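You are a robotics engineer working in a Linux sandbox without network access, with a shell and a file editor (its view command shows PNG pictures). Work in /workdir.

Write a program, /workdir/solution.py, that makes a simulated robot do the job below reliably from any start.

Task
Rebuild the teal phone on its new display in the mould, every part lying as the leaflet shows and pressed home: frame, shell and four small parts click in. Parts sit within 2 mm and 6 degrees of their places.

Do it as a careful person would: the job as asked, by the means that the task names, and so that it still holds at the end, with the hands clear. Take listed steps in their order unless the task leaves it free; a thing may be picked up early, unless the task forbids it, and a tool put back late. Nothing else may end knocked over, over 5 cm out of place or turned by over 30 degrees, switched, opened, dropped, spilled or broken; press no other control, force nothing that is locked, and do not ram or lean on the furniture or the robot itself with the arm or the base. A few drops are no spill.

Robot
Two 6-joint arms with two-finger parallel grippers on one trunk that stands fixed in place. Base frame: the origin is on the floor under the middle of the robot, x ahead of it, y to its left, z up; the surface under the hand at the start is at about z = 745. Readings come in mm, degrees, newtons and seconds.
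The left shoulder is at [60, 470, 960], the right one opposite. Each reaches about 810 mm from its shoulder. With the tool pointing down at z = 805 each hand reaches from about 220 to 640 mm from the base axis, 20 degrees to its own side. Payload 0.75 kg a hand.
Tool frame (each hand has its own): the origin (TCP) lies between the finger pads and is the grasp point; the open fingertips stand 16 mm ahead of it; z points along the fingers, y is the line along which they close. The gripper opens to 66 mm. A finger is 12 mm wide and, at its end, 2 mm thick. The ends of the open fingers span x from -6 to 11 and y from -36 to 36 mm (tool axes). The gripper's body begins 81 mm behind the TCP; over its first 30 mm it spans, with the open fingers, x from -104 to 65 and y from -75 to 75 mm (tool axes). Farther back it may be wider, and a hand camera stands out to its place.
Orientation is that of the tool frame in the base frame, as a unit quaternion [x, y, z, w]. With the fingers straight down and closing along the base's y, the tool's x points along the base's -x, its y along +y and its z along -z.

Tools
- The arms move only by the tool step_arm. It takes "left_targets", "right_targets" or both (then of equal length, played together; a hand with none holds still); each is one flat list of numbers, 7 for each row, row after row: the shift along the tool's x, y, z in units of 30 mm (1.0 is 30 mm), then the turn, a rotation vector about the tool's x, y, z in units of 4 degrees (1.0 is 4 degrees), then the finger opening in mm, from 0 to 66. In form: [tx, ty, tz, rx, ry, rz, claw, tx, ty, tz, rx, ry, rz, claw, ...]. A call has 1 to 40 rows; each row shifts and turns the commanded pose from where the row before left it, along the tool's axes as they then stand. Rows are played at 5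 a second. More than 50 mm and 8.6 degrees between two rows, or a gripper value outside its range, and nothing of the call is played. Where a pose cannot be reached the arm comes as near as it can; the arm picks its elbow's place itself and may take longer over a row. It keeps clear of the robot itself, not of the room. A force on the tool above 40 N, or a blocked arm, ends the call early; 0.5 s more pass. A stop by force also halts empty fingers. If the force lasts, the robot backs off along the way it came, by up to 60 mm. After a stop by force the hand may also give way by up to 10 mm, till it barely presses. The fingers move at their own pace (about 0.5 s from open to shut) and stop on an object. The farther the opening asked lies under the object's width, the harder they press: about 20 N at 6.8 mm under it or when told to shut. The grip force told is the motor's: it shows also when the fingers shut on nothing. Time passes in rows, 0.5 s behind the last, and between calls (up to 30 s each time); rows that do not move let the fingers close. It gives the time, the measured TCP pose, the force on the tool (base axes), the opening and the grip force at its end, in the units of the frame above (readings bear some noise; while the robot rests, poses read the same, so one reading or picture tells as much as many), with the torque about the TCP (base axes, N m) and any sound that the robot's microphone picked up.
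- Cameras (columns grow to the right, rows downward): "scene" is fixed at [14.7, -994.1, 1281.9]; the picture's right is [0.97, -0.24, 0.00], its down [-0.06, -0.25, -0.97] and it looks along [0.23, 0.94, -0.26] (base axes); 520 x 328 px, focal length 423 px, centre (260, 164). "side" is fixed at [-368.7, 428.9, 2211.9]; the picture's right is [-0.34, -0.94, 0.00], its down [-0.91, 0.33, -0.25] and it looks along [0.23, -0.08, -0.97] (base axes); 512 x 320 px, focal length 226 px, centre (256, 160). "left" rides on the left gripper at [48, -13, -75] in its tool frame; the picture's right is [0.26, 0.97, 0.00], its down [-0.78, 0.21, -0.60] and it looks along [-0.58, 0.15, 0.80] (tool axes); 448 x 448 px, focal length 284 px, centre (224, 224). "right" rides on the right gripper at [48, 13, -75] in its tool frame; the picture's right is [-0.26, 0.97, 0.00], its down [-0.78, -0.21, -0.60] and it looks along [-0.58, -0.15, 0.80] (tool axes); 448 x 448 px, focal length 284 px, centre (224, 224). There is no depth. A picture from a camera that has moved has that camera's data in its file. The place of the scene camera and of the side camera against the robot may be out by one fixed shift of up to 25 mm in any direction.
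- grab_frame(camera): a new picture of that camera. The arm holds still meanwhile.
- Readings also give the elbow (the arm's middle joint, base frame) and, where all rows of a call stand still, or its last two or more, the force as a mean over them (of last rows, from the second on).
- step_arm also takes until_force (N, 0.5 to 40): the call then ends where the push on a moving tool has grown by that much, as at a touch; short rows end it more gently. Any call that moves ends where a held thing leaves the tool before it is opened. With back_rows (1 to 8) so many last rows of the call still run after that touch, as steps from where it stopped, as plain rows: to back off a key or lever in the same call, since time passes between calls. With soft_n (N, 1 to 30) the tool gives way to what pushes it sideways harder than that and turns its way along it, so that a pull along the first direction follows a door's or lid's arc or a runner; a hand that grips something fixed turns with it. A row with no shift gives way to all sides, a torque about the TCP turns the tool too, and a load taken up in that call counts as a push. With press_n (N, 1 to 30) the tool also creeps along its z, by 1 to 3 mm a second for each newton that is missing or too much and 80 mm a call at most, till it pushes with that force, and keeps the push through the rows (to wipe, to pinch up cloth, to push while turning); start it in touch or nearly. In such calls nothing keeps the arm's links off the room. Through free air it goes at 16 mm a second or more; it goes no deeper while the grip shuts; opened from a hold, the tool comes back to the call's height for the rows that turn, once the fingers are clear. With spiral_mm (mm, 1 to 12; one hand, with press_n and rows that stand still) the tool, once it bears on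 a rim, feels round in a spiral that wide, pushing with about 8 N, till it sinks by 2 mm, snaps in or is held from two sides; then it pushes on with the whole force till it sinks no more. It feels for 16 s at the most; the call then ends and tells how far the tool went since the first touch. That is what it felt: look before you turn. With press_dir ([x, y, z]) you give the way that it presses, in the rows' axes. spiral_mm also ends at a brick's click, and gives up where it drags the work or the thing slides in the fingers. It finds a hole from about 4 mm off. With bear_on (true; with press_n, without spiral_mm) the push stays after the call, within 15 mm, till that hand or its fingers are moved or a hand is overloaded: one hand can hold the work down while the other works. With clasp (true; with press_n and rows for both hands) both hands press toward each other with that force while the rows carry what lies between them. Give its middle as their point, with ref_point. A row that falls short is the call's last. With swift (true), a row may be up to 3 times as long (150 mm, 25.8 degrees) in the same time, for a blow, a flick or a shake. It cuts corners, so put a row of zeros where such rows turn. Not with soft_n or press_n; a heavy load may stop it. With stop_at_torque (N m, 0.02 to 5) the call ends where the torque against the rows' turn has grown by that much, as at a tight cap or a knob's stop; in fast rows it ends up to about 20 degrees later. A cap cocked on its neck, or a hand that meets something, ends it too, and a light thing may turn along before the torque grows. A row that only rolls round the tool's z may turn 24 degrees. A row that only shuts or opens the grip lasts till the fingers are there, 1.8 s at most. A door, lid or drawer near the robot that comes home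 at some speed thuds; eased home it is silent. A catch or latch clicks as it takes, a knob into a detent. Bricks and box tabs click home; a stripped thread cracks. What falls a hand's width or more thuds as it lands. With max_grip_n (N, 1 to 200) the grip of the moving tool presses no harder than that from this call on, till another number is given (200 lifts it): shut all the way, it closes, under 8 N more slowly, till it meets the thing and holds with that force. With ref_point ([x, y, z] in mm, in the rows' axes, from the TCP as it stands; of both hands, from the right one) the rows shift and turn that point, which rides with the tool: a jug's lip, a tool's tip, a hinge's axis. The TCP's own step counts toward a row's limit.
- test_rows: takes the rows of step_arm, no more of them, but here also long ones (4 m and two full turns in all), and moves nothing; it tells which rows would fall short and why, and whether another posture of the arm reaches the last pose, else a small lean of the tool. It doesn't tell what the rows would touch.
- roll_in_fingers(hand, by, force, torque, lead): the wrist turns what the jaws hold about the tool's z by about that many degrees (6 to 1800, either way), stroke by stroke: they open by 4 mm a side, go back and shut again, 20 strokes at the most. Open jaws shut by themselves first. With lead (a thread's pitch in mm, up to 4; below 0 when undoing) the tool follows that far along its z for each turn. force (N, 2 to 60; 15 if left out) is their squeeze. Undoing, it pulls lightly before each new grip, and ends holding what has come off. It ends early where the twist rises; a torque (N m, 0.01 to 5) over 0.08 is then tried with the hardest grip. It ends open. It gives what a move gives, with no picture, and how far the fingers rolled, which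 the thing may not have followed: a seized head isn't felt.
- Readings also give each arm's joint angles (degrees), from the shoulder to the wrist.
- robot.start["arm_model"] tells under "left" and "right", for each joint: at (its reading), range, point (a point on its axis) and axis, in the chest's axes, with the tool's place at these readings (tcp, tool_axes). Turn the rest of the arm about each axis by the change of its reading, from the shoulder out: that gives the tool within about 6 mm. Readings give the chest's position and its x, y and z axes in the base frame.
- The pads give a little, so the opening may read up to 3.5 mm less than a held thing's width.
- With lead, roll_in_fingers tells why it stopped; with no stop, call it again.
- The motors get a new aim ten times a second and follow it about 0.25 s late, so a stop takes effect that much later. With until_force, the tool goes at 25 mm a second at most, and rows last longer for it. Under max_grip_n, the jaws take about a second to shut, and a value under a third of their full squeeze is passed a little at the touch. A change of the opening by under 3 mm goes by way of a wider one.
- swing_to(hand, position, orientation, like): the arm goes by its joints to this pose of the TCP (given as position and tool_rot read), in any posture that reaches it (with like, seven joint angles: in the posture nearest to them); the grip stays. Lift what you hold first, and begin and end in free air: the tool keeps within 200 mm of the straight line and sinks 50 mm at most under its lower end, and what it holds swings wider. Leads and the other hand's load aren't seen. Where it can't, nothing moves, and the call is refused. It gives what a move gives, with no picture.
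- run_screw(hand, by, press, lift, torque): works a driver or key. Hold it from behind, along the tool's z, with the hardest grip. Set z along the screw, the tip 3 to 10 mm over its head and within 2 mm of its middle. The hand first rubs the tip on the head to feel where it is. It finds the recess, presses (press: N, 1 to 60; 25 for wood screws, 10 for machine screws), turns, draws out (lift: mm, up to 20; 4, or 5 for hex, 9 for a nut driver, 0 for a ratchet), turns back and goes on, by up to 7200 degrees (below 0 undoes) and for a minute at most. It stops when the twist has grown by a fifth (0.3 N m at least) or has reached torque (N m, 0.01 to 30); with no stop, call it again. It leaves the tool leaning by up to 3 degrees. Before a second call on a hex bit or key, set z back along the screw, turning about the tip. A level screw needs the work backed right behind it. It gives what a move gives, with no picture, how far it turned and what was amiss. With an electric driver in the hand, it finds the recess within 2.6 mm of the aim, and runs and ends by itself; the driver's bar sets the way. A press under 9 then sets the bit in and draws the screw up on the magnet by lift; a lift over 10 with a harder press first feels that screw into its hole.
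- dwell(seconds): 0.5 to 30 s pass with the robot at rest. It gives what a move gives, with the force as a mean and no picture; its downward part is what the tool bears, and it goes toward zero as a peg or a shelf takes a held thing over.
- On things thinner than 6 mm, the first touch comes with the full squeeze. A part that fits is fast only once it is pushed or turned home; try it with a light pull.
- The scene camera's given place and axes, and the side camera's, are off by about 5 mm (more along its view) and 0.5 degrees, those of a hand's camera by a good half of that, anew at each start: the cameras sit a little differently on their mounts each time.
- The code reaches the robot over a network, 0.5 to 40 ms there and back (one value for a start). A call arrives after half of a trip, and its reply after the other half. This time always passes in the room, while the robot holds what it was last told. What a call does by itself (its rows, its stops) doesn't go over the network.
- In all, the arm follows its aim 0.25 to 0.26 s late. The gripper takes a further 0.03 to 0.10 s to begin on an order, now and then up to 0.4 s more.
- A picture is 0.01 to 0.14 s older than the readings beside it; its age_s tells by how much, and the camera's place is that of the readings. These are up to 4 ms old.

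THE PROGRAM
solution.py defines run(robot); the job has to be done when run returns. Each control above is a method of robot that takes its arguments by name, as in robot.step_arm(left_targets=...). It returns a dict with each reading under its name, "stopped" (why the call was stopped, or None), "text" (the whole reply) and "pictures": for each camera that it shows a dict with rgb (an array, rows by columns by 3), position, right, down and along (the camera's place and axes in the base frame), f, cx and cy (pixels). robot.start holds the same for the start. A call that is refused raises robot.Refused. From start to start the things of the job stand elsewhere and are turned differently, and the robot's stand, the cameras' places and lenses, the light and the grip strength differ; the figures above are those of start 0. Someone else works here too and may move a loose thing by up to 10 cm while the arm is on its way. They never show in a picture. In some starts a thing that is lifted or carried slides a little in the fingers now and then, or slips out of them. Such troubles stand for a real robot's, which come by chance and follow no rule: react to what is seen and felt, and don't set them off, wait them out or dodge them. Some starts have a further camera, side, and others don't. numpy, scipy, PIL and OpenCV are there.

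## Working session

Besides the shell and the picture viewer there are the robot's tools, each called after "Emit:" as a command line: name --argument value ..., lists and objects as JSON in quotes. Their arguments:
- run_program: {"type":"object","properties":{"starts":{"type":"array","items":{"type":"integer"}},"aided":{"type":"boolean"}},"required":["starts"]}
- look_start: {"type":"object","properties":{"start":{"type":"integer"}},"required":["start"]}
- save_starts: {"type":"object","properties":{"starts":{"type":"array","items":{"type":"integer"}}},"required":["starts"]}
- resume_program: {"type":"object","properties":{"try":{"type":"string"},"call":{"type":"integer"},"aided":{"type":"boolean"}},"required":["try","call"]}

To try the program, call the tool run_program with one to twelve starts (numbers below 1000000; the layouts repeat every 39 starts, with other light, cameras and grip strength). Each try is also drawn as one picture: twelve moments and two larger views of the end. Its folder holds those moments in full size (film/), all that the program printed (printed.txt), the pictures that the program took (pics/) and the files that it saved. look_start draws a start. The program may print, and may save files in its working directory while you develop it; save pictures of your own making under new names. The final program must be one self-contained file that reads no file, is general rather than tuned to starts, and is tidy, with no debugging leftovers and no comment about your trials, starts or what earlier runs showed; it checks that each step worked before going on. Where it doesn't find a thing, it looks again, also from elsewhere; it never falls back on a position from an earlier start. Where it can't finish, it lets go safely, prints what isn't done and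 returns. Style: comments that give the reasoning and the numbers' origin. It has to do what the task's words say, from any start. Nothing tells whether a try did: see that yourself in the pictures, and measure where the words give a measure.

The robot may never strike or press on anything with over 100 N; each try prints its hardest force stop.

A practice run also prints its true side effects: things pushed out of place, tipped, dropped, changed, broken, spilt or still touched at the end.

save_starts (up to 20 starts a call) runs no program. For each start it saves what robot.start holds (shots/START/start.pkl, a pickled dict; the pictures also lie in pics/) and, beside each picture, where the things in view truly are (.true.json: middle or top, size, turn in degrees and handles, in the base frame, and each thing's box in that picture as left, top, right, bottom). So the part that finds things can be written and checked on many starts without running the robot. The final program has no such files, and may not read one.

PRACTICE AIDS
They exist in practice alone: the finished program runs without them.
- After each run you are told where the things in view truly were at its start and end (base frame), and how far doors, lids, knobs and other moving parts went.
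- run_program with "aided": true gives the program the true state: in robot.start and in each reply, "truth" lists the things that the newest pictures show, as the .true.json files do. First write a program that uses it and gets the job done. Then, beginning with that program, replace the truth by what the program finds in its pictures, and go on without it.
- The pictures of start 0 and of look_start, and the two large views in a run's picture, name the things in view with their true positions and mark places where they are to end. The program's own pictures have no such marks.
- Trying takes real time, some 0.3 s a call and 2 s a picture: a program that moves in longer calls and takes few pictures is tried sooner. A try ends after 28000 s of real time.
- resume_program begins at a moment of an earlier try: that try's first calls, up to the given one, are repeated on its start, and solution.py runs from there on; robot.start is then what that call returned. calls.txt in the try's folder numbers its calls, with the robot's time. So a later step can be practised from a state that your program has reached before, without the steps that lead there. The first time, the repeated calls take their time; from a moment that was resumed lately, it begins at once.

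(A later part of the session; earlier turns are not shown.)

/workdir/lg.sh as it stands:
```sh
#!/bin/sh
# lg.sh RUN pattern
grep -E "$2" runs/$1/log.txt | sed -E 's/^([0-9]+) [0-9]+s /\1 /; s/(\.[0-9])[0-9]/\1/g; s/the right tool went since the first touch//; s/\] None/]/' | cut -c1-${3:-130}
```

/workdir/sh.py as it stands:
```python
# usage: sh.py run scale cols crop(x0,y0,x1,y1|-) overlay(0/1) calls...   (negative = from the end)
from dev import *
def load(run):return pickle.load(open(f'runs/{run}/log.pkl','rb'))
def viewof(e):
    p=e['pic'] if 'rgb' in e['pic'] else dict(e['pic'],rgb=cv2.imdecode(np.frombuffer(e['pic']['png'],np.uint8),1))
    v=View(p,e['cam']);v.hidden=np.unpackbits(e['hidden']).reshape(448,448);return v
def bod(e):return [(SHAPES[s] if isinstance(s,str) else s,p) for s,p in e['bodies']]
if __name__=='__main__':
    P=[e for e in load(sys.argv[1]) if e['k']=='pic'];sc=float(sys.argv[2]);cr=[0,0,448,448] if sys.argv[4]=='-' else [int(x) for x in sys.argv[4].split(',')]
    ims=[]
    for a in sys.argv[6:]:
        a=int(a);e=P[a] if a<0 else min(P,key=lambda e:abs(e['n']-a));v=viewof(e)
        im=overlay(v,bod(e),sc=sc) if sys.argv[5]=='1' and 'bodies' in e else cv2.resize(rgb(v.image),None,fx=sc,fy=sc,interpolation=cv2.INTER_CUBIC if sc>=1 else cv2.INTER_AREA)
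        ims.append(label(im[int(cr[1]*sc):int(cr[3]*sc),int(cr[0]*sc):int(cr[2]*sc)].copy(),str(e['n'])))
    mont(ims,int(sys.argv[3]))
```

```bash
cd /workdir; for s in 7 43 44 5 6 26 40; do echo "=== $s"; ./lg.sh 032_start$s "STUCK|CRASH|TROUBLE|AGAIN|MEND|SPRUNG|FORCED|HAULED|Trace|Error|FINISHED" 200 | head -30; done
```

```text
=== 7
287 FORCED [-1.0 -0.3]
313 AGAIN vib [-0.4 -0.3]
335 FORCED [1.1 -0.1]
382 AGAIN vib [0.2 -0.0]
432 TROUBLE vib Astray [311.5 12.2 767.4]
461 STUCK Stuck('there is no room on the table')
=== 43
256 TROUBLE frame Trouble the mould is not where it was
273 TROUBLE frame Trouble the mould was not found
290 TROUBLE frame Trouble the mould was not found
307 TROUBLE frame Trouble the mould was not found
324 TROUBLE frame Trouble the mould was not found
341 TROUBLE frame Trouble the mould was not found
358 TROUBLE frame Trouble the mould was not found
375 TROUBLE frame Trouble the mould was not found
392 TROUBLE frame Trouble the mould was not found
409 TROUBLE frame Trouble the mould was not found
426 TROUBLE frame Trouble the mould was not found
443 TROUBLE frame Trouble the mould was not found
460 TROUBLE frame Trouble the mould was not found
477 TROUBLE frame Trouble the mould was not found
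494 TROUBLE frame Trouble the mould was not found
511 TROUBLE frame Trouble the mould was not found
528 TROUBLE frame Trouble the mould was not found
545 TROUBLE frame Trouble the mould was not found
562 TROUBLE frame Trouble the mould was not found
579 TROUBLE frame Trouble the mould was not found
596 TROUBLE frame Trouble the mould was not found
613 TROUBLE frame Trouble the mould was not found
630 TROUBLE frame Trouble the mould was not found
647 TROUBLE frame Trouble the mould was not found
664 TROUBLE frame Trouble the mould was not found
681 TROUBLE frame Trouble the mould was not found
698 TROUBLE frame Trouble the mould was not found
715 TROUBLE frame Trouble the mould was not found
732 TROUBLE frame Trouble the mould was not found
749 TROUBLE frame Trouble the mould was not found
=== 44
277 FORCED [1.1 0.3]
328 FORCED [0.8 -0.7]
425 FORCED [1.0 0.3]
482 AGAIN selfie [0.7 -0.1]
505 FORCED [-0.9 -0.6]
586 AGAIN selfie [0.1 -0.5]
592 TROUBLE selfie Astray [267.6 21.9 770.8]
609 AGAIN selfie [0.8 -0.4]
631 FORCED [0.7 -0.8]
672 AGAIN selfie [0.2 -0.8]
765 FORCED [1.0 -0.4]
794 AGAIN ear [0.5 -0.3]
842 AGAIN ear [-0.6 0.0]
863 TROUBLE ear Astray [286.3 21.0 770.5]
884 STUCK Stuck('there is no room on the table')
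=== 5
268 FORCED [0.9 -0.6]
315 FORCED [-0.9 -0.6]
341 AGAIN vib [0.0 -0.3]
362 TROUBLE vib Astray [305.0 22.4 769.5]
429 FORCED [-0.5 0.9]
483 AGAIN selfie [-0.3 0.8]
504 FORCED [0.5 -1.0]
553 FORCED [-1.1 -0.2]
581 AGAIN selfie [-0.6 -0.1]
629 AGAIN selfie [-0.6 0.0]
722 FORCED [0.6 0.9]
748 AGAIN ear [0.8 0.5]
1091 FORCED [1.0 0.5]
1117 AGAIN charge [0.8 0.5]
1295 FORCED [-1.1 -0.2]
1344 FORCED [1.1 0.2]
1402 AGAIN jack [0.6 0.0]
1423 TROUBLE jack Astray [313.3 -87.7 770.2]
1494 AGAIN jack [0.5 0.1]
1543 AGAIN jack [0.2 0.1]
1592 AGAIN jack [-0.2 0.0]
1641 AGAIN jack [0.3 -0.1]
1705 AGAIN jack [0.5 -0.2]
1754 AGAIN jack [0.6 -0.1]
1802 AGAIN jack [0.8 0.1]
1850 AGAIN jack [0.8 0.1]
1870 TROUBLE jack Astray [308.1 -87.1 770.5]
1971 TROUBLE jack Astray [264.7 -240.1 747.9]
2064 AGAIN jack [0.2 0.1]
2110 AGAIN jack [0.1 0.3]
=== 6
306 FORCED [0.7 0.8]
353 FORCED [0.9 -0.6]
428 FORCED [-0.2 1.1]
472 AGAIN selfie [-0.2 0.2]
494 FORCED [-0.7 -0.8]
520 AGAIN selfie [-0.2 -0.4]
542 FORCED [1.0 0.4]
595 AGAIN selfie [0.7 0.4]
644 AGAIN selfie [-0.1 0.0]
694 AGAIN selfie [-0.4 0.1]
744 AGAIN selfie [-0.5 0.1]
792 AGAIN selfie [0.1 -0.4]
840 AGAIN selfie [-0.4 -0.3]
935 FORCED [1.1 0.2]
1071 TROUBLE shield Astray [397.1 -186.3 755.9]
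1312 FORCED [0.4 1.0]
1492 FORCED [1.1 -0.2]
1567 AGAIN jack [0.5 -0.2]
1589 FORCED [0.9 -0.7]
1669 FORCED [-0.8 -0.8]
1754 TROUBLE shell Astray [543.8 216.1 766.4]
1964 HAULED 6
1991 HAULED 6
2063 FINISHED 6 14
=== 26
318 FORCED [-0.7 0.9]
344 AGAIN vib [0.1 0.4]
365 TROUBLE vib Astray [304.6 15.8 769.3]
396 FORCED [0.1 -1.1]
437 AGAIN vib [-0.1 -0.4]
468 TROUBLE vib Astray [303.0 12.9 768.6]
530 FORCED [0.2 1.1]
554 AGAIN selfie [0.2 0.5]
575 FORCED [0.0 -1.1]
602 AGAIN selfie [0.5 -0.7]
623 TROUBLE selfie Astray [269.8 13.5 769.2]
662 FORCED [-0.6 -0.9]
705 AGAIN selfie [-0.6 -0.2]
724 TROUBLE selfie Astray [269.4 11.8 768.2]
785 FORCED [1.1 -0.0]
812 AGAIN ear [0.3 -0.0]
1067 TROUBLE cam Astray [312.9 0.2 793.8]
1091 AGAIN cam [0.0 0.0]
1179 FORCED [1.0 0.3]
1333 FORCED [0.3 1.1]
1414 AGAIN jack [-0.0 0.2]
1437 FORCED [-0.3 -1.1]
1512 FORCED [1.1 0.2]
1537 AGAIN batt [0.6 0.2]
1792 HAULED 6
1818 HAULED 6
1870 FINISHED 6 14
=== 40
208 TROUBLE frame Astray [326.0 102.7 781.9]
329 FORCED [0.3 -1.1]
356 AGAIN vib [0.3 -0.5]
378 FORCED [-0.0 -1.1]
405 AGAIN vib [0.0 -0.5]
504 FORCED [0.8 -0.8]
580 AGAIN selfie [0.7 -0.2]
602 FORCED [-0.8 0.7]
652 FORCED [-1.1 0.2]
740 FORCED [1.0 0.4]
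1079 FORCED [-0.6 -0.9]
1166 AGAIN charge [-0.7 -0.8]
1326 FORCED [0.8 -0.7]
1395 AGAIN jack [0.2 -0.6]
1416 FORCED [-0.8 -0.8]
1455 AGAIN jack [-0.8 -0.7]
1554 FORCED [-0.9 -0.7]
1595 AGAIN batt [-0.3 -0.6]
1947 HAULED 6
1973 HAULED 6
2023 FINISHED 6 14
```

```bash
cd /workdir; cat al.py; python3 al.py 032_0 150 280 | cut -c1-200 | head -120
```

```text
# al.py run a b : arm log between calls
from sh import *
L=load(sys.argv[1].replace('_','_start'));a,b=int(sys.argv[2]),int(sys.argv[3])
class R:start={'chest position':[0,0,959.9]}
for e in L:
    if e['k']=='arm' and a<=e['n']<=b:
        A=Arm.__new__(Arm);A.shoulder=np.array([60,-470 if e['h']=='right' else 470,959.9])
        print(e['n'],np.round(carry(e['tool'],TIP),1),'F',e['F'],'op',e['op'],e['ff'],'lag',np.round(A.joints(e['cmd'])-A.joints(e['pose']),2))
    if e['k']=='truth' and a<=e['n']<=b and len(sys.argv)>4:
        print(e['n'],[(t['name'][-7:],t['centre'],t['tilt']) for t in e['things'] if any(k in t['name'] for k in sys.argv[4:])])
151 [284.5 -50.8 822.8] F [-5.3 11.6 -0.4] op 65.4 0.1 lag [ 0.16 -0.46 -0.82 -0.23  0.11 -0.39]
153 [256.1  -3.5 919.8] F [  4.3 -10.5   0. ] op 65.4 0.0 lag [-0.1  -2.04 -0.06 -0.1   0.23  0.17]
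155 [253.2  91.4 920.5] F [ 3.7 -7.5  0. ] op 65.4 0.0 lag [ 0.31 -1.69  0.16 -0.1  -0.27  0.17]
157 [302.2 146.8 920.3] F [ 6.1 -5.9  0. ] op 65.4 0.1 lag [ 0.07 -1.65  0.21 -0.1  -0.17  0.12]
159 [389.1 169.2 916.9] F [-4.4  5.4 -1. ] op 65.4 0.1 lag [ 0.15 -0.24 -0.86 -0.01  0.39 -0.02]
161 [462.2 218.2 920.3] F [-7.9  4.9 -0.7] op 65.4 0.0 lag [-0.06 -0.3  -0.28 -0.01 -0.34 -0.18]
163 [466.4 308.1 923.3] F [ 8.2 -3.3  0.7] op 65.4 0.0 lag [-0.01 -1.93  1.01 -0.09 -1.11 -0.16]
165 [515.6 303.  783.6] F [-5.3  1.8  0.6] op 65.4 0.0 lag [ 0.31 -0.3  -0.42 -0.15 -0.11  0.12]
167 [515.5 303.3 778. ] F [ 1.  -1.5  3.1] op 65.4 0.1 lag [ 0.26 -0.44  0.17 -0.15 -0.39  0.  ]
168 [514.  303.8 772.2] F [ 2.4 -1.2  3. ] op 65.4 0.0 lag [-0.05 -0.3   0.16 -0.18 -0.38 -0.28]
170 [512.6 303.9 767.7] F [ 2.  -0.5  2.2] op 65.4 0.0 lag [-0.13 -0.32  0.18 -0.18 -0.38 -0.36]
171 [510.1 302.8 763.3] F [2.2 0.1 2.3] op 65.4 0.0 lag [-0.08 -0.35  0.15 -0.11 -0.47 -0.19]
172 [509.3 302.8 759.2] F [1.7 0.  2.7] op 65.4 0.0 lag [-0.11 -0.41  0.13 -0.11 -0.39 -0.21]
173 [508.7 302.9 758.1] F [ 2.5 -1.   3. ] op 65.4 0.1 lag [-0.15 -0.34  0.05 -0.11 -0.37 -0.25]
174 [508.4 302.7 757.1] F [-0.2  0.   2.2] op 65.4 0.0 lag [-0.16 -0.33 -0.01 -0.11 -0.33 -0.26]
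175 [508.6 302.9 757.1] F [-2.5  0.2 -1.4] op 65.4 0.1 lag [ 0.03 -1.3  -0.24 -0.19 -0.1   0.14]
176 [508.6 302.7 757.2] F [-1.   0.8  0.3] op 58.6 6.9 lag [-0.01 -1.26 -0.28  0.   -0.04 -0.01]
178 [509.5 302.2 760.7] F [ 6.1 -2.5 -4.5] op 58.6 7.0 lag [ 0.05 -2.08 -0.33 -0.14  0.21  0.05]
179 [509.7 302.3 764.3] F [ 4.2 -2.  -5.2] op 58.6 7.5 lag [ 0.01 -2.04 -0.35 -0.07  0.24  0.05]
180 [509.2 302.  766.5] F [ 3.2 -1.1 -3.8] op 58.6 7.6 lag [ 0.04 -2.01 -0.61 -0.01  0.03  0.04]
181 [508.1 302.7 765.2] F [ 3.6 -1.2  1. ] op 58.6 6.8 lag [-0.04 -0.58 -0.27  0.17  0.05 -0.16]
182 [506.6 282.6 764.2] F [-7.8  2.4  1.7] op 58.6 7.1 lag [-0.05 -0.21 -1.21  0.04  0.67 -0.32]
183 [506.7 262.2 764.4] F [-7.6  3.9  0.7] op 58.6 7.3 lag [ 0.01 -0.55 -0.53 -0.12 -0.18 -0.02]
184 [506.5 242.9 764.5] F [-7.8  3.8  0.8] op 58.6 7.3 lag [-0.08 -0.35 -0.96 -0.05  0.22 -0.45]
185 [502.9 223.9 765.4] F [-8.1  4.1  0.5] op 58.6 7.8 lag [-0.1  -0.33 -0.83  0.08  0.05 -0.59]
186 [503.2 204.1 765.5] F [-8.3  4.5  0.9] op 58.6 7.3 lag [-0.13 -0.4  -0.75  0.12 -0.01 -0.74]
187 [498.9 184.4 765.4] F [-8.   4.3  0.5] op 58.6 7.0 lag [-0.06 -0.42 -0.76  0.16 -0.   -0.62]
188 [482.8 174.3 765.5] F [ 9.2 -6.6 -4. ] op 58.6 7.5 lag [ 0.02 -2.3   0.2  -0.01 -0.24 -0.07]
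189 [464.2 165.7 756.5] F [ 8.9 -6.7 -3.8] op 58.6 7.1 lag [ 0.   -2.23  0.08 -0.09 -0.31 -0.39]
190 [446.2 156.9 756.8] F [ 7.3 -7.5 -4.2] op 58.6 6.8 lag [ 0.04 -2.14  0.04 -0.11 -0.32 -0.38]
191 [428.4 147.2 757.2] F [ 7.3 -6.7 -3.8] op 58.6 7.6 lag [ 0.11 -2.27  0.41 -0.22 -0.67 -0.08]
192 [411.1 138.8 751.8] F [ 7.6 -6.9 -4.2] op 58.6 8.0 lag [-0.03 -2.13  0.16 -0.06 -0.33 -0.25]
193 [393.7 129.9 751.7] F [ 6.4 -6.9 -3.7] op 58.6 7.3 lag [-0.12 -2.1   0.13  0.23 -0.2  -0.37]
194 [375.9 120.5 763.6] F [ 5.7 -5.8 -4.6] op 58.6 7.4 lag [-0.05 -2.18  0.27  0.16  0.07 -0.24]
195 [356.3 119.6 764. ] F [ 6.1 -6.7 -2.9] op 58.6 7.2 lag [-0.11 -1.98  0.07  0.11 -0.19 -0.32]
196 [336.6 119.5 763.8] F [ 5.2 -6.9 -3.5] op 58.6 6.6 lag [-0.07 -1.95  0.03 -0.06 -0.06 -0.11]
197 [316.8 119.9 764.2] F [ 4.6 -6.7 -4.1] op 58.6 7.1 lag [-0.18 -1.82 -0.02 -0.07 -0.08 -0.4 ]
198 [300.7 112.  777.4] F [ 4.  -5.5 -5.3] op 58.6 7.5 lag [-0.08 -2.01  0.24  0.09  0.06 -0.44]
199 [285.9  99.5 776. ] F [-4.3  5.1  0.3] op 58.6 7.5 lag [-0.04 -0.23 -0.82  0.07  0.21 -0.15]
200 [282.6  80.3 775.8] F [-2.8  6.6  1.5] op 58.6 7.7 lag [-0.04 -0.3  -0.84  0.04  0.23 -0.11]
201 [282.5  61.3 775.9] F [-2.7  7.9  1.3] op 58.6 7.3 lag [-0.11 -0.22 -1.05  0.08  0.3  -0.31]
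202 [279.   41.9 776.5] F [-3.9  7.2  0.7] op 58.6 7.8 lag [-0.12 -0.26 -0.93  0.12  0.16 -0.44]
203 [279.6  22.5 775.9] F [-3.1  7.6  1. ] op 58.6 7.3 lag [-0.17 -0.43 -0.85  0.08  0.04 -0.5 ]
204 [278.9   1.5 777.4] F [-4.4  8.3  0.8] op 58.6 7.7 lag [ 0.01 -0.15 -1.19 -0.15  0.44  0.04]
205 [279. -19. 777.] F [-4.   9.4 -0.1] op 58.6 7.4 lag [ 0.01 -0.34 -1.02 -0.23  0.4  -0.01]
206 [283.9 -37.2 777.6] F [-3.9 11.3  1.4] op 58.6 7.4 lag [-0.22 -0.45 -0.8  -0.13  0.01 -0.41]
207 [290.1 -39.2 793.2] F [-2.9  9.3 -0.1] op 58.6 7.1 lag [ 0.06 -0.52 -1.32 -0.01  0.49  0.08]
209 [289.3 -40.1 791. ] F [-5.5 12.1  1. ] op 58.6 6.9 lag [-0.17 -0.51 -0.79 -0.1   0.12 -0.13]
210 [287.9 -40.4 785.9] F [ 1.  -1.8  1.3] op 58.6 7.6 lag [-0.24 -0.52  0.21  0.06 -0.42 -0.17]
212 [286.  -40.4 782.6] F [ 1.5 -1.8  3.4] op 58.6 7.4 lag [-0.16 -0.48  0.22  0.06 -0.48 -0.1 ]
213 [285.7 -39.8 778.2] F [ 1.1 -2.6  3.5] op 58.6 7.8 lag [-0.19 -0.54  0.26  0.06 -0.46 -0.13]
214 [284.5 -39.5 773.8] F [ 1.  -2.   2.7] op 58.6 7.2 lag [-0.18 -0.62  0.35  0.06 -0.46 -0.12]
215 [283.7 -37.5 769.9] F [ 1.5 -3.9  2.1] op 58.6 7.3 lag [-0.25 -0.51 -0.19  0.11 -0.14 -0.2 ]
216 [283.2 -38.1 768.2] F [ 0.2 -0.2  2.5] op 58.6 8.2 lag [-0.23 -0.41 -0.22  0.06 -0.11 -0.17]
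217 [283.2 -38.2 767.7] F [-0.6  1.7  3.1] op 58.6 7.2 lag [-0.24 -0.32 -0.14  0.06 -0.27 -0.18]
218 [283.4 -38.9 766.7] F [-0.1  0.2  3.6] op 58.6 6.7 lag [-0.23 -0.37  0.05  0.02 -0.3  -0.16]
219 [283.3 -38.9 766.7] F [-2.   1.3 -1.8] op 58.6 6.9 lag [ 0.01 -1.44 -0.41  0.    0.01  0.01]
221 [283.2 -38.9 766.5] F [ 2.5 -5.4  0. ] op 66.1 0.0 lag [ 0.01 -1.46 -0.37  0.   -0.02  0.01]
222 [282.6 -37.3 767.5] F [ 0.8 -1.  -4.8] op 66.1 0.0 lag [ 0.02 -2.68 -0.26 -0.04 -0.33  0.04]
223 [283.6 -39.4 774.1] F [ 1.8 -6.1 -5.3] op 66.1 0.2 lag [ 0.01 -2.25 -0.57 -0.02  0.36  0.02]
224 [283.6 -39.8 788. ] F [ 1.2 -2.4 -3.9] op 66.1 0.1 lag [ 0.03 -2.2  -1.06 -0.02  0.5   0.03]
225 [303.5 -37.  822.5] F [-5.  11.2 -0.1] op 66.1 0.0 lag [ 0.06 -0.11 -1.48 -0.11  0.66  0.16]
227 [281.3  -5.2 814.5] F [ 4.6 -8.  -2.1] op 66.1 0.1 lag [ 0.11 -2.04  0.3  -0.1  -0.71 -0.18]
229 [262.7 -41.2 821.3] F [-3.9 10.7  0.3] op 66.1 0.0 lag [-0.01 -0.76 -0.23  0.09 -0.13  0.14]
231 [284.4 -51.7 825.1] F [-6.1 12.5  0.1] op 66.1 0.0 lag [ 0.13 -0.88  0.13 -0.14 -0.49  0.06]
233 [324.4 419.4 934.3] F [ 5.9 -2.1 -1.2] op 66.1 0.0 lag [ 0.4  -0.27 -0.62  0.    0.05  0.73]
234 [232.6 -92.6 974.6] F [-2.2 -7.3 -2.9] op 66.1 0.2 lag [-0.11  0.33 -1.24 -0.1   0.13 -0.51]
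236 [249.  -72.2 898.5] F [0.4 1.3 1.8] op 66.1 0.1 lag [-0.28  0.15 -0.73 -0.1  -0.15 -0.44]
238 [286.6   6.2 830.2] F [ -5.2 -10.    0. ] op 66.1 0.0 lag [ 0.07  0.15 -2.08 -0.09  0.91 -0.06]
240 [281.9 -49.4 832.3] F [ 4.5  9.2 -1.8] op 66.1 0.1 lag [-0.07 -1.72 -0.4   0.09 -0.26  0.1 ]
242 [ 300.5 -101.   831.9] F [ 4.5  7.5 -1.8] op 66.1 0.1 lag [ 0.09 -1.88  0.04  0.1  -0.42  0.14]
244 [ 314.1 -153.3  830.8] F [ 4.9  5.5 -1.4] op 66.1 0.1 lag [ 0.05 -1.84 -0.06  0.09  0.14  0.37]
246 [ 333.8 -206.7  832.8] F [ 5.3  5.6 -2.2] op 66.1 0.1 lag [ 0.28 -1.48  0.    0.05 -0.12  0.37]
248 [ 351.5 -202.1  784.2] F [-1.9 -1.9  2.3] op 20.6 0.0 lag [ 0.18 -0.26 -0.49 -0.08 -0.18 -0.31]
250 [ 352.3 -200.4  779. ] F [-1.  -0.6  3.5] op 20.6 0.1 lag [ 0.39 -0.22 -0.3  -0.14 -0.21  0.42]
251 [ 349.4 -199.5  772.1] F [ 0.7 -0.9  2. ] op 20.6 0.1 lag [ 0.16 -0.25  0.08 -0.05 -0.12  0.3 ]
253 [ 347.3 -199.9  768.6] F [1.6 0.6 2.7] op 20.6 0.1 lag [ 0.2  -0.28  0.22 -0.18 -0.46  0.43]
254 [ 346.6 -200.3  764.6] F [1.5 0.7 3. ] op 20.6 0.1 lag [ 0.28 -0.3   0.26 -0.18 -0.48  0.52]
255 [ 345.4 -200.4  761.5] F [1.4 1.4 2.9] op 20.6 0.1 lag [ 0.26 -0.23  0.13 -0.04 -0.3   0.4 ]
256 [ 344.3 -200.   759.9] F [ 1.1 -0.3  2.7] op 20.6 0.0 lag [ 0.24 -0.31  0.25 -0.19 -0.45  0.49]
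257 [ 343.7 -200.3  759.1] F [0.7 0.1 1.8] op 20.6 0.1 lag [ 0.21 -0.26  0.16 -0.19 -0.43  0.46]
258 [ 343.3 -200.9  758.5] F [-2.  -0.9 -1.3] op 20.6 0.1 lag [-0.04 -1.04 -0.38  0.19  0.04 -0.18]
259 [ 343.9 -200.   758.6] F [3.4 3.2 0.6] op 7.5 10.1 lag [-0.07 -1.05 -0.33  0.15  0.22 -0.02]
261 [ 343.7 -200.6  762.1] F [ 1.4  1.8 -5.3] op 7.5 10.1 lag [-0.05 -1.79 -0.35  0.17 -0.05 -0.01]
262 [ 344.2 -199.6  764.2] F [ 1.6  2.1 -5.8] op 7.5 10.4 lag [-0.02 -1.93 -0.26 -0.04  0.17  0.17]
263 [ 344.  -200.1  768.5] F [ 1.   0.8 -4.2] op 7.5 9.6 lag [ 0.01 -1.76 -0.6  -0.02 -0.07  0.34]
264 [ 344.1 -201.1  765.8] F [-1.2 -1.8  1.8] op 7.5 10.2 lag [ 0.22 -0.26  0.02 -0.02 -0.07  0.02]
265 [ 337.8 -182.8  765.8] F [-4.9 -4.4  1.1] op 7.5 10.1 lag [ 0.07 -0.12 -0.91  0.16  0.37  0.18]
266 [ 330.2 -165.2  756.9] F [-3.  -4.9  1.6] op 7.5 10.8 lag [ 0.03 -0.17 -0.94  0.12  0.12  0.42]
267 [ 323.3 -146.9  765.8] F [-2.  -2.6 -2.7] op 7.5 10.0 lag [ 0.09 -1.39 -0.6   0.07  0.07  0.39]
268 [ 320.7 -127.   780.9] F [-3.4 -5.4  0.9] op 7.5 9.2 lag [-0.03 -0.44 -0.71  0.02  0.18  0.16]
269 [ 318.9 -109.5  779.8] F [-4.3 -5.7  1.9] op 7.5 10.7 lag [ 0.11 -0.31 -0.7  -0.05 -0.04  0.62]
270 [308.5 -92.3 779.6] F [-2.7 -6.4  2. ] op 7.5 10.4 lag [-0.01 -0.27 -0.86 -0.1   0.27  0.22]
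271 [298.4 -76.3 779.6] F [-4.1 -7.   1. ] op 7.5 9.6 lag [-0.04 -0.21 -1.03  0.05  0.44  0.3 ]
272 [290.3 -59.1 779.3] F [-4.  -5.5  1.4] op 7.5 10.3 lag [ 0.03 -0.16 -1.15  0.04  0.49  0.58]
273 [291.4 -40.1 778.4] F [-4.3 -7.4  1.7] op 7.5 9.7 lag [ 0.22 -0.2  -1.16 -0.25  0.5   0.56]
274 [291.  -19.9 778.7] F [-4.2 -7.6  1.6] op 7.5 10.0 lag [ 0.06 -0.13 -1.31 -0.11  0.71  0.19]
275 [291.8  -0.8 780.8] F [-4.6 -9.1  0.6] op 7.5 10.0 lag [ 0.18 -0.2  -1.18 -0.05  0.47  0.62]
276 [297.6  17.6 781.3] F [-4.6 -9.5  0.3] op 7.5 10.5 lag [ 0.08 -0.25 -1.1   0.17  0.42 -0.09]
277 [305.6  18.3 796. ] F [-4.2 -9.1 -0.1] op 7.5 9.9 lag [-0.02 -0.51 -1.17  0.06  0.34  0.12]
279 [305.2  19.4 793.1] F [ 6.3 12.  -3. ] op 7.7 11.0 lag [ 0.18 -2.33  0.08  0.19 -0.23  0.3 ]
280 [302.4  17.9 785. ] F [0.4 2.7 2. ] op 7.7 10.5 lag [ 0.17 -0.44 -0.43  0.07  0.16  0.33]
```

```bash
cd /workdir; cat src/f_hand.py; cat src/z_dev.py
```

```text
# ---------------------------------------------------------------- the hands

# A finger as the hand camera shows it: tool x, distance out from the finger's inner face, tool z.
FINGER_EDGES = np.array([[(14.61, 15.36, -15), (8.08, 2.78, 15.83)], [(8.38, 0.02, 15.83), (-1.53, 0.02, 15.91)],
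                         [(-1.53, 0.02, 15.91), (-17.7, 4.44, -30)]])
FINGER_BODY = np.array([(8.4, 0, 15.9), (8.1, 2.8, 15.9), (-1.5, 0, 15.9), (-1.5, 2.8, 15.9),
                        (22.4, 6.6, -52), (22.4, 30.5, -52), (-25.7, 6.6, -52), (-25.7, 30.5, -52)])
TIP = np.array([3.4, 0, 15.9])  # midway between the fingertips' ends


def on_finger(points, side, opening):
    return (points + (0, opening / 2, 0)) * (1, side, 1)


@cache
def fingers_and_body(opening, shut):
    """Points in the tool that fill the room which the fingers sweep between two openings, and the body's front."""
    points = [(x, side * y, TIP[2] - up) for up in (0, 4, 8, 14, 22, 32) for side in (-1, 1)
              for x in np.linspace(-1.5 - 0.35 * up, 8.4 + 0.21 * up, 5)
              for y in np.linspace(shut / 2, opening / 2 + 2.8 + 0.41 * up, 5)]
    return np.r_[points, lifted(lattice(175, 156, 6) - (19.5, 0), -75)]


def gripping(place, yaw, height=0, lean=0):
    """The tool's pose with its fingertips at this height over a place."""
    return place @ flat(z=height, yaw=yaw) @ pose(axes=turn((0, lean, 0)) @ DOWN) @ pose(-TIP)


class Hand(Arm):
    """An arm with its camera, and what it has learnt from its pictures.

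    The readings are off by millimetres and degrees, mostly because each joint's zero is off. A Kalman filter
    follows these six errors together with the stations' places (x, y, z and yaw each). The waist's error is taken
    as nil, so each hand has places of its own."""

    def __init__(self, robot, side):
        super().__init__(robot, side)
        self.mount = inv(self.pose) @ View(robot.start['pictures'][side]).told
        self.bias, self.place, self.unsure = np.zeros(6), {}, set()  # unsure: stations that must be sought anew
        self.doubt = spread(0, 0.6, 0.6, 2.5, 2.5, 4, *[0] * 4 * len(STATIONS))
        self.free = []  # the upward force read (the joints' friction) at each step of a free descent
        self.local = np.eye(4)  # what the last picture showed beyond the joints' errors

    @property
    def tool(self):
        """Where the tool truly is."""
        return self.local @ self.forward(self.joints(self.pose) + self.bias)

    @property
    def tip(self):
        return carry(self.tool, TIP)

    def look(self):
        self.local = np.eye(4)
        reply = self.robot.grab_frame(camera=self.side)
        self.listen(reply)
        view = View(reply['pictures'][self.side], self.tool @ self.mount)
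        for side in (-1, 1):
            view.hide(carry(self.tool, on_finger(FINGER_BODY, side, self.opening)))
        view.opening, view.fingers = self.grip, view.hidden.copy()
        if self.part:
            view.hide(corners(self.part, self.tool @ self.held))
        return view

    def loosen(self, station, shift, yaw, height=0):
        """Allow for a station having moved by about so much."""
        k = 6 + 4 * STATIONS.index(station)
        self.doubt[k:k + 4, k:k + 4] += spread(shift, shift, height, yaw)

    def fix(self, view, station, bodies):
        """Learn from a picture of a station, given as bodies in its own axes. Tells whether it was recognised."""
        pivot, place, k = pose(self.tip), self.place[station], 6 + 4 * STATIONS.index(station)
        effect = np.zeros((6, len(self.doubt)))  # how the station seems to move with each unknown
        effect[:, :6] = -self.gearing(self.joints(self.pose) + self.bias, self.tip)
        effect[:3, k:k + 3], effect[5, k + 3] = np.eye(3), 1
        effect[:3, k + 3] = np.cross((0, 0, np.pi / 180), self.tip - place[:3, 3])
        leeway = effect @ self.doubt @ effect.T + spread(0.3, 0.3, 0.3, 0.15, 0.15, 0.15)
        pixels = 2 * np.sqrt(np.trace(leeway[:3, :3])) * view.focal / (view.camera[2, 3] - TABLE) + 3
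        reaches = [reach for reach in (16, 9) if reach < 1.5 * pixels] + [5, 2]
        fit = align([view], [(slabs, place @ at) for slabs, at in bodies], range(len(bodies)), pivot, leeway, reaches)
        seen = twist(inv(pivot) @ fit.motion @ pivot)
        log('fix', station, reaches[0], fit.share, fit.count, seen, 'sd', np.sqrt(np.diag(fit.doubt)))
        view.entry.update(station=station, cam=inv(fit.motion @ place) @ view.camera, bodies=bodies, share=fit.share)
        if fit.share < 0.42 or fit.count < 12:
            return False
        gain = self.doubt @ effect.T @ np.linalg.inv(leeway)
        step, tool = gain @ seen, inv(fit.motion @ place) @ self.tool
        # Large steps are good only to first order, and the joints' errors change a little with posture.
        self.doubt += spread(*0.1 * step) - gain @ (leeway - fit.doubt) @ gain.T
        self.doubt[1:6, 1:6] += 0.01 ** 2 * np.eye(5)
        self.bias += step[:6]
        for name, change in zip(STATIONS, step[6:].reshape(-1, 4)):
            if name in self.place:
                self.place[name] = flat(*self.place[name][:3, 3] + change[:3], yaw_of(self.place[name]) + change[3])
        self.local = np.eye(4)
        self.local = self.place[station] @ tool @ inv(self.tool)
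        view.camera = self.tool @ self.mount
        return True

    def calibrate(self, views):
        """Fit the camera's place on the hand to the fingers' outlines. Gives the share of them that it explains."""
        steps = np.linspace(0.12, 0.88, 12)[:, None, None]
        samples = (FINGER_EDGES[:, 0] * (1 - steps) + FINGER_EDGES[:, 1] * steps).reshape(-1, 3)
        ahead = samples + 0.01 * np.tile(FINGER_EDGES[:, 1] - FINGER_EDGES[:, 0], (len(steps), 1))
        prior, change = np.diag(1 / np.square([3, 3, 3, 0.3, 0.3, 0.3])), np.zeros(6)
        for reach in (30, 20, 12, 6, 3, 3):
            slopes, found = [], []
            for view, side in ((view, side) for view in views for side in (-1, 1)):
                def pixels(points, extra=0):
                    return view.pixels(carry(inv(self.mount @ untwist(change + extra)), on_finger(points, side, view.opening)))
                at = pixels(samples)
                normals = (pixels(ahead) - at)[:, ::-1] * (-side, side)
                normals /= norm(normals, axis=1, keepdims=True)
                shift, strength = dark_edge(view.image, at, normals, reach)
                keep = (strength > 1.2) & np.all((at > 2) & (at < view.size - 3), 1)
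                slopes.append(np.array([((pixels(samples, k) - at) * normals).sum(1) * 100 for k in np.eye(6) / 100]).T[keep])
                found.append(shift[keep])
            slopes, found, step = np.concatenate(slopes), np.concatenate(found), np.zeros(6)
            for width in np.geomspace(reach, max(reach / 8, 0.3), 8):
                weighted = slopes.T / (1 + ((found - slopes @ step) / width) ** 2) / width ** 2
                step = np.linalg.solve(weighted @ slopes + prior, weighted @ found - prior @ change)
            change += step
        share = np.sum(np.abs(found - slopes @ step) < 0.5) / (2 * len(views) * len(samples))
        if share > 0.75:
            self.mount = self.mount @ untwist(change)
        return share

    def aim(self, goal, start=None):
        """The command that brings the tool to goal: each joint leads by its friction, the way it turns from start."""
        joints = self.joints(inv(self.local) @ goal)
        way = joints - self.joints(inv(self.local) @ (self.tool if start is None else start))
        return self.forward(self.weightless(joints - self.bias) + STICTION * np.clip(way / 0.1, -1, 1))

    def go(self, goal):
        self.swing(self.aim(goal))

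    def travel(self, goal, clear=TABLE + 110, pace=45, **options):
        """Go to a pose far off, keeping the fingertips at least this high on the way."""
        command, start, rows = self.command, self.tool, []
        for stop in (flat(z=max(0, clear - self.tip[2])) @ start, flat(z=max(0, clear - carry(goal, TIP)[2])) @ goal, goal):
            if norm(twist(inv(start) @ stop)) > 1e-6:
                rows += self.line(self.aim(stop, start), pace)
                self.command, start = rows[-1], stop
        self.command = command
        self.play(rows + rows[-1:], **options)

    def fingers(self, opening, force=200):
        self.grip = float(np.clip(opening, 0, 66))
        self.play([self.command], max_grip_n=force)

    def bearings(self, tool):
        """Level directions at a tool pose, inward and sideways, and how far the tool goes each way for a mm of descent.

        On this slant shoulder, elbow and waist all keep turning one way, so none of them sticks. Going inward
        at twice the rate, the shoulder would stand still."""
        wrist = carry(tool, (0, 0, -HAND))
        outward, reach = self.outward(wrist), norm((wrist - self.shoulder)[:2])
        elbow_alone = np.tan(np.arccos(min(reach / (norm(UPPER_ARM) + FOREARM), 0.97)))
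        return np.array([-outward, self.mirror * np.cross((0, 0, 1), outward)]), np.array([min(0.3, elbow_alone / 2), 0.2])

    def slant(self, tool):
        ways, rates = self.bearings(tool)
        return rates @ ways - (0, 0, 1)

    def above(self, goal, height):
        return flat(*-height * self.slant(goal)) @ goal

    def edge_down(self, drop, aside):
        """One short step down, and as nearly so far aside as no joint has to turn back for."""
        ways, rates = self.bearings(self.tool)
        self.swing(flat(*np.clip(ways @ aside, 0, 2.2 * drop * rates) @ ways - (0, 0, drop)) @ self.command)

    def run_in(self, goal, height):
        """Come down from some 15 mm higher to this height over goal, which takes up the slack in the joints."""
        self.go(self.above(goal, height + 7))
        self.go(self.above(goal, height))
        self.free = [self.force[2]]

    def bearing(self):
        """How hard the hand bears on something. Friction alone reads as about 2.4 N on the way down."""
        return self.force[2] - np.clip(np.median(self.free), 2, 3.5)

    def creep(self, goal, height=0, slanting=True):
        """Come down towards goal, to this height over it or until something bears or clicks. Gives the height left."""
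        target, clicks = carry(goal, TIP), self.clicks
        slant = self.slant(goal) if slanting else np.array([0, 0, -1])
        for _ in range(25):
            left = self.tip[2] - target[2]
            if left < height + 0.35 or self.bearing() > 2.5 or self.clicks != clicks:
                break
            if slanting and left > 2:
                self.free.append(self.force[2])
            drop = np.clip(0.55 * (left - height), 0.9, 4)
            self.edge_down(drop, drop * slant + 0.7 * (target - left * slant - self.tip))
        return self.tip[2] - target[2]

    def push(self, force):
        """Make the fingertips push straight down with this much more force."""
        torques = -force * self.gearing(self.joints(self.pose), carry(self.pose, TIP))[2] * 180 / np.pi / 1000
        self.swing(self.forward(self.joints(self.command) + torques / STIFFNESS))

    def relax(self):
        """Take every joint's command back to the middle of its stiction: the hand stays, and no push is left."""
        self.swing(self.forward(self.weightless(self.joints(self.pose))))

    def haul(self, motion, press):
        """Press on what the fingertips touch, and slide it over the table by this motion."""
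        goal = motion @ self.tool
        self.play([self.command] * 2, press_n=press)
        self.play(self.line(self.aim(goal), 10) + [self.aim(goal)] * 8, press_n=press)
        for _ in range(3):
            miss = (goal - self.tool)[:2, 3]
            log('slid', miss, self.force, self.opening)
            if norm(miss) < 12:
                break
            further = flat(*0.8 * miss) @ self.command
            self.play(self.line(further, 5) + [further] * 10, press_n=press)
        self.relax()  # the arm is wound up by some 30 mm, and would spring on when lifted

    def rise(self, height):
        """Go up from the relaxed state. The first millimetres are by shoulder and wrist alone, which is straightest."""
        start, step = self.tip[2], np.array([0, -0.4, 0, 0, 0.35, 0])
        joints = self.joints(self.command) - STICTION * (0, 1, 0, 0, 0, 0)
        for count in range(1, 5):
            self.swing(self.forward(joints + step * count))
            if self.tip[2] > start + 4:
                break
        self.swing(flat(z=start + height - self.tip[2]) @ self.forward(self.joints(self.command) - STICTION * (0, 0, 1, 0, 0, 0)))

    def vantage(self, point, distance):
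        """A tool pose that shows point in the free part of the picture, leaning outward as far as reach demands."""
        outward = self.outward(point)
        ray = self.mount[:3, :3] @ (0, -0.3, 1)
        for lean in range(0, 60, 5):
            axes = turn((0, 0, np.degrees(np.arctan2(outward[1], outward[0])))) @ turn((0, -lean, 0)) @ DOWN
            tool = pose(point - axes @ (self.mount[:3, 3] + distance * ray / norm(ray)), axes)
            if self.spare(tool) > 35:
                break
        return tool

import pickle,time
LOG=[];HANDS={}
def fmt(a):
    if isinstance(a,np.ndarray):return '['+' '.join(f'{x:.2f}' if abs(x)<10 else f'{x:.1f}' for x in a.ravel())+']'
    return f'{a:.2f}' if isinstance(a,(float,np.floating)) else str(a)
CALLS=[0,0.]
def log(*a):
    s=f'{CALLS[0]} {CALLS[1]:.0f}s '+' '.join(fmt(x) for x in a);LOG.append(dict(k='log',s=s))
    with open('log.txt','a') as f:f.write(s+'\n')
_note=Arm.note
def note(self,reply):
    _note(self,reply)
    if reply is self.robot.start and not hasattr(self,'command'):return
    CALLS[0]+=1;CALLS[1]=reply['t']
    extra=[l for l in reply['text'].split('\n') if not l.startswith(('t:','truth','picture','left_','right_','chest ','left joints','right joints'))]
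    if extra or reply.get('stopped'):log('TEXT',extra,reply.get('stopped'))
    LOG.append(dict(k='arm',n=CALLS[0],t=reply['t'],h=self.side,pose=self.pose,tool=self.tool,cmd=self.command,F=self.force,M=np.array(reply[self.side+'_torque']),q=reply[self.side+'_joint angles'],op=self.opening,grip=self.grip,ff=reply[self.side+'_finger_force']))
Arm.note=note
_look=Hand.look
def look(self):
    v=_look(self);CALLS[0]+=1
    v.entry=dict(k='pic',n=CALLS[0],h=self.side,pic=dict(png=cv2.imencode('.png',np.rint(v.image**2-12).astype(np.uint8))[1].tobytes(),f=v.focal,cx=224,cy=224,position=v.told[:3,3],right=v.told[:3,0],down=v.told[:3,1],along=v.told[:3,2]),cam=v.camera,hidden=np.packbits(v.hidden),tool=self.tool,pose=self.pose,mount=self.mount,op=self.opening,tag='')
    LOG.append(v.entry);return v
Hand.look=look
_listen=Arm.listen
def listen(self,reply):
    _listen(self,reply)
    if reply.get('truth') and reply.get('pictures'):
        T=reply['truth'];T=T['things'] if isinstance(T,dict) else T
        LOG.append(dict(k='truth',n=CALLS[0]+1,things=T))
        for t in T:TRUTH[t['name']]=t
Arm.listen=listen
TRUTH={}
TN=dict(display='small display',frame='mid frame',vib='vibration motor',selfie='selfie camera',ear='earpiece',main='main board',shield='shield lid',cam='main camera',charge='charging board',speaker='loudspeaker',jack='headphone jack',batt='slim battery',shell='teal phone shell',glass='camera glass')
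def truth(part):
    t=TRUTH.get(TN[part]);return 'T' if t is None else f"T {t['centre']} yaw {t['yaw']} tilt {t.get('tilt')} {t.get('foot_top_z')}"

def save(job,name):
    rb=job.left.robot;st={}
    for h in(job.left,job.right):st[h.side]={k:v for k,v in h.__dict__.items() if k!='robot'}
    st['job']={k:v for k,v in job.__dict__.items() if k not in('left','right','bench')};st['parts']=job.bench.parts;st['calls']=list(CALLS)
    pickle.dump(st,open(f'state_{name}.pkl','wb'));log('SAVED',name)
def restore(robot,path):
    st=pickle.load(open(path,'rb'));job=Job.__new__(Job);job.__dict__.update(st['job']);job.bench=Bench();job.bench.parts=st['parts'];CALLS[:]=st['calls']
    for side in('left','right'):
        h=Hand.__new__(Hand);h.__dict__.update(st[side]);h.robot=robot;setattr(job,side,h)
    return job
def dump():
    names={id(v):k for k,v in SHAPES.items()}
    for e in LOG:
        if 'bodies' in e:e['bodies']=[(names[id(s)],p) for s,p in e['bodies'] if id(s) in names]
    pickle.dump(LOG,open('log.pkl','wb'))
DROP=dict(p=0,n={},rng=np.random.default_rng(1),at=None)
def hop(job,hand,k,count,place):
    e=((hand.tool@hand.held)-place)[:3,3];DROP.setdefault('e',[]).append(e)
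    if k==0:
        DROP['e']=[e];DROP['at']=None
        if DROP['n'].get(hand.part,0)<2 and count>12 and DROP['rng'].random()<DROP['p']:DROP['at']=4*DROP['rng'].integers(0,count//4+1)
    if k==count-1:E=np.array(DROP['e']);log('carried',count//4,'z',E[:,2].min(),E[:,2].max(),'xy',np.abs(E[:,:2]).max())
    if k==DROP['at']:
        r=DROP['rng'];DROP['n'][hand.part]=DROP['n'].get(hand.part,0)+1
        hand.go(flat(*r.uniform(-8,8,2),r.uniform(1,6))@place@flat(yaw=r.normal()*8)@inv(hand.held))
        log('DROPTEST',hand.part,k//4,count//4);hand.part=None;hand.fingers(min(66,hand.span+20));raise Astray(hand.tool@hand.held)
_add=Stray.add
def add(self,view,bodies,before=None):
    LOG.append(dict(k='add',part=self.part,first=not self.views,n=view.entry['n'],cam=view.camera,hidden=np.packbits(view.hidden),bodies=bodies,table=self.relief.table,
        before=before and (before.entry['n'],before.camera,np.packbits(before.hidden))))
    _add(self,view,bodies,before)
Stray.add=add
_guesses=Stray.guesses
def guesses(self,centres,reach):
    t=time.process_time();G=_guesses(self,centres,reach);LOG.append(dict(k='guesses',centres=centres,reach=reach,G=G,n=CALLS[0],t=time.process_time()-t));return G
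Stray.guesses=guesses
```

```bash
cd /workdir; awk '$1>=205 && $1<=300' runs/032_start0/log.txt | sed -E 's/(\.[0-9])[0-9]/\1/g' | cut -c1-210; echo; ./lg.sh 032_start0 "INSPECT|heard|phone" 200 | head -60
```

```text
206 204s carried 25 z -1.1 1.1 xy 1.7
208 205s fix mould 9 1.0 24 [0.0 -0.0 0.0 -0.0 -0.0 0.0] sd [0.1 0.3 0.3 0.1 0.1 0.1]
208 205s measure frame 0.8 299 [-0.2 0.1 0.0 0.4 -0.2 -0.0]
208 205s measure frame 0.8 299 [-0.3 0.1 0.0 0.4 -0.1 -0.0]
211 207s fix mould 9 1.0 65 [-0.0 -0.1 -0.2 0.0 -0.0 -0.1] sd [0.1 0.3 0.0 0.1 0.1 0.0]
211 207s measure frame 0.8 300 [-0.3 0.0 0.1 0.2 -0.0 -0.0]
211 207s measure frame 0.8 297 [-0.3 0.0 0.2 0.1 -0.0 -0.0]
215 211s at lead frame [-1.1 0.5 3.7] -0.6
218 213s TEXT ['heard: snap'] None
218 213s down [0.1 0.1 0.5] 0.9
219 214s relaxed [0.1 0.0 0.5] -4.5
220 214s fix mould 9 1.0 74 [0.0 -0.3 0.1 0.0 -0.0 -0.0] sd [0.0 0.2 0.0 0.1 0.1 0.0]
220 214s measure frame 0.8 298 [-0.3 0.1 -0.0 0.1 -0.0 0.0]
220 214s measure frame 0.8 297 [-0.3 0.1 -0.0 0.0 -0.0 0.0]
220 214s seen [-0.1 0.0 0.0] T [283.0, -39.0, 772.0] yaw -86.0 tilt 0 [769.0, 774.0]
221 215s opened 7.5
226 221s fix mould 5 0.9 135 [-1.2 0.1 0.1 0.1 -0.2 0.1] sd [0.1 0.2 0.0 0.1 0.0 0.0]
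228 226s fix mould 9 1.0 104 [0.8 -0.7 0.2 0.0 -0.1 -0.1] sd [0.1 0.3 0.1 0.0 0.1 0.0]
230 230s fix mould 5 0.9 133 [0.7 0.3 -0.0 0.1 0.2 0.0] sd [0.1 0.2 0.0 0.1 0.0 0.0]
232 233s fix mould 5 0.9 112 [-0.2 0.4 -0.2 0.1 0.0 0.0] sd [0.1 0.2 0.1 0.1 0.1 0.0]
232 233s phone 0.0 [0.0 -0.0 0.0 0.0 0.0 -0.1]
232 233s measure frame 0.7 1264 [0.0 0.3 -0.7 0.0 0.1 0.0]
232 233s INSPECT frame 0.7 [0.0 0.3 -0.7 0.0 0.1 0.0] 0.3 4 T [283.0, -39.0, 771.0] yaw -86.0 tilt 0 [769.0, 774.0]
232 233s DONE frame
235 241s sight mould 0.8 [285.4 -37.4 745.0] -86.6
235 241s fix mould 16 0.9 563 [-2.6 -1.6 1.1 0.1 -0.0 0.5] sd [0.4 0.4 0.3 0.1 0.1 0.0]
237 243s fix mould 5 0.9 569 [0.3 0.3 -0.2 0.2 -0.1 0.1] sd [0.2 0.2 0.1 0.0 0.0 0.0]
237 243s grasp vib [0.0 0.0 1.8] -0.0 8.3 20.3 True None
237 243s goal [297.6 17.9 769.9] -86.1
249 252s fix modules 9 0.9 216 [0.4 0.4 0.1 -0.0 0.1 0.0] sd [0.0 0.0 0.0 0.0 0.0 0.0]
249 252s measure vib 1.0 38 [0.1 0.0 -0.0 -0.0 -0.0 -0.0]
252 254s fix modules 9 0.8 175 [0.1 0.1 -0.0 -0.1 0.0 0.0] sd [0.0 0.0 0.0 0.0 0.0 0.0]
252 254s measure vib 1.0 38 [0.0 -0.0 -0.0 -0.0 -0.0 -0.0]
258 258s at part vib [0.3 0.8 0.2 -0.3 0.2 -0.1] 0.3 -4.0
260 260s fix modules 9 0.8 100 [-0.1 0.1 0.1 -0.0 0.1 0.0] sd [0.0 0.0 0.0 0.1 0.1 0.0]
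260 260s gripped -0.8 [0.2 -0.3 -0.1]
276 273s carried 12 z -1.1 0.6 xy 1.7
276 273s FORCED [1.1 0.0]
278 274s fix mould 9 0.8 166 [0.1 0.3 -0.0 0.2 0.1 -0.0] sd [0.0 0.0 0.0 0.1 0.0 0.0]
278 274s measure vib 0.7 17 [-0.5 -0.0 0.1 0.0 -0.0 -0.0]
278 274s measure vib 0.7 17 [-0.8 -0.0 -0.2 0.0 1.9 -0.0]
281 276s fix mould 9 0.8 152 [0.0 0.1 -0.2 0.2 0.0 -0.0] sd [0.0 0.0 0.0 0.1 0.0 0.0]
281 276s measure vib 0.9 21 [-0.7 0.0 0.1 -0.0 -0.4 -0.0]
281 276s measure vib 0.8 20 [-0.7 0.0 0.3 -0.0 0.4 -0.0]
287 281s at lead vib [-0.1 -0.6 0.6] 0.7
288 282s down [-0.1 -0.5 0.4] 2.6
289 282s relaxed [-0.0 -0.5 0.5] -3.3
290 282s fix mould 9 0.8 128 [-0.2 -0.1 0.4 0.1 -0.5 -0.0] sd [0.0 0.0 0.0 0.1 0.0 0.0]
290 282s measure vib 0.8 18 [-0.8 -0.0 0.2 0.0 -0.0 -0.0]
290 282s measure vib 1.0 21 [-1.0 -0.0 0.8 0.0 5.9 0.0]
290 282s seen [-0.4 -0.3 0.0] T [298.0, 17.0, 772.0] yaw -99.0 tilt 1 [771.0, 774.0]
291 284s opened 7.4
296 290s fix mould 9 0.6 183 [-0.6 0.1 0.0 -0.0 0.0 0.0] sd [0.0 0.0 0.1 0.1 0.1 0.0]
298 294s fix mould 9 0.9 209 [-0.1 0.5 0.2 0.1 -0.1 0.0] sd [0.0 0.0 0.0 0.0 0.0 0.0]
300 299s fix mould 9 0.7 240 [0.4 -0.3 -0.0 -0.1 -0.5 -0.0] sd [0.0 0.0 0.0 0.0 0.0 0.0]

152 INSPECT display 0.8 [0.5 -0.1 -0.5 0.2 0.0 0.0] 0.5 4 T [283.0, -39.0, 768.0] yaw -86.0 tilt 0 [767.0, 769.0]
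218 TEXT ['heard: snap']
232 phone 0.0 [0.0 -0.0 0.0 0.0 0.0 -0.1]
232 INSPECT frame 0.7 [0.0 0.3 -0.7 0.0 0.1 0.0] 0.3 4 T [283.0, -39.0, 771.0] yaw -86.0 tilt 0 [769.0, 774.0]
302 phone 0.7 [-0.0 -0.0 -0.0 -0.0 -0.0 0.0]
302 INSPECT vib 0.8 [-0.1 0.3 -0.6 -0.7 4.3 -0.0] 0.4 4 T [299.0, 18.0, 772.0] yaw -100.0 tilt 0 [770.0, 774.0]
349 phone 0.7 [-0.0 -0.0 -0.0 0.0 -0.0 -0.0]
349 INSPECT vib 0.7 [-1.0 -1.0 0.4 -11.7 10.7 -0.0] 1.1 4 T [298.0, 18.0, 773.0] yaw -100.0 tilt 15 [770.0, 776.0]
387 phone 0.7 [-0.0 -0.0 -0.0 0.0 -0.0 0.0]
387 INSPECT vib 0.7 [-0.6 -0.1 -0.6 -0.2 6.4 0.0] 0.6 4 T [298.0, 18.0, 772.0] yaw -98.0 tilt 0 [770.0, 774.0]
462 phone 0.7 [-0.0 -0.0 -0.0 -0.0 -0.0 0.0]
462 INSPECT selfie 0.6 [-1.5 0.1 0.4 1.4 8.4 0.4] 1.6 4 T [265.0, 17.0, 773.0] yaw -86.0 tilt 12 [770.0, 777.0]
509 phone 0.7 [-0.0 -0.0 -0.0 -0.0 -0.0 -0.0]
509 INSPECT selfie 0.5 [0.1 0.9 0.2 8.1 -0.2 -2.6] 1.1 4 T [265.0, 16.0, 773.0] yaw -88.0 tilt 12 [770.0, 776.0]
559 phone 0.7 [-0.0 -0.0 -0.0 -0.0 -0.0 0.1]
559 INSPECT selfie 0.6 [0.0 -0.0 -0.1 1.3 2.5 -0.7] 0.2 4 T [264.0, 15.0, 773.0] yaw -86.0 tilt 0 [770.0, 775.0]
689 phone 0.7 [-0.0 -0.0 -0.0 -0.0 -0.0 0.0]
689 INSPECT ear 0.9 [-0.2 -0.1 -0.1 0.6 4.2 0.5] 0.2 4 T [281.0, 17.0, 772.0] yaw -86.0 tilt 0 [770.0, 774.0]
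756 phone 0.6 [-0.0 -0.0 -0.0 -0.0 -0.0 -0.0]
756 INSPECT main 0.8 [-0.2 0.0 0.0 -0.0 0.2 -0.5] 0.5 4 T [281.0, -4.0, 772.0] yaw -87.0 tilt 0 [770.0, 773.0]
819 TEXT ['heard: pop']
1097 phone 0.4 [0.1 -0.0 0.0 0.0 0.0 -0.0]
1097 INSPECT shield 0.7 [-1.0 0.6 1.2 -1.4 4.2 2.1] 1.5 4 T [272.0, 0.0, 775.0] yaw -85.0 tilt 5 [773.0, 777.0]
1230 phone 0.4 [0.0 -0.0 0.0 0.0 0.0 -0.1]
1230 INSPECT shield 0.8 [-2.3 0.6 1.2 -1.1 4.8 -0.4] 2.4 4 T [274.0, 1.0, 775.0] yaw -88.0 tilt 6 [773.0, 777.0]
```

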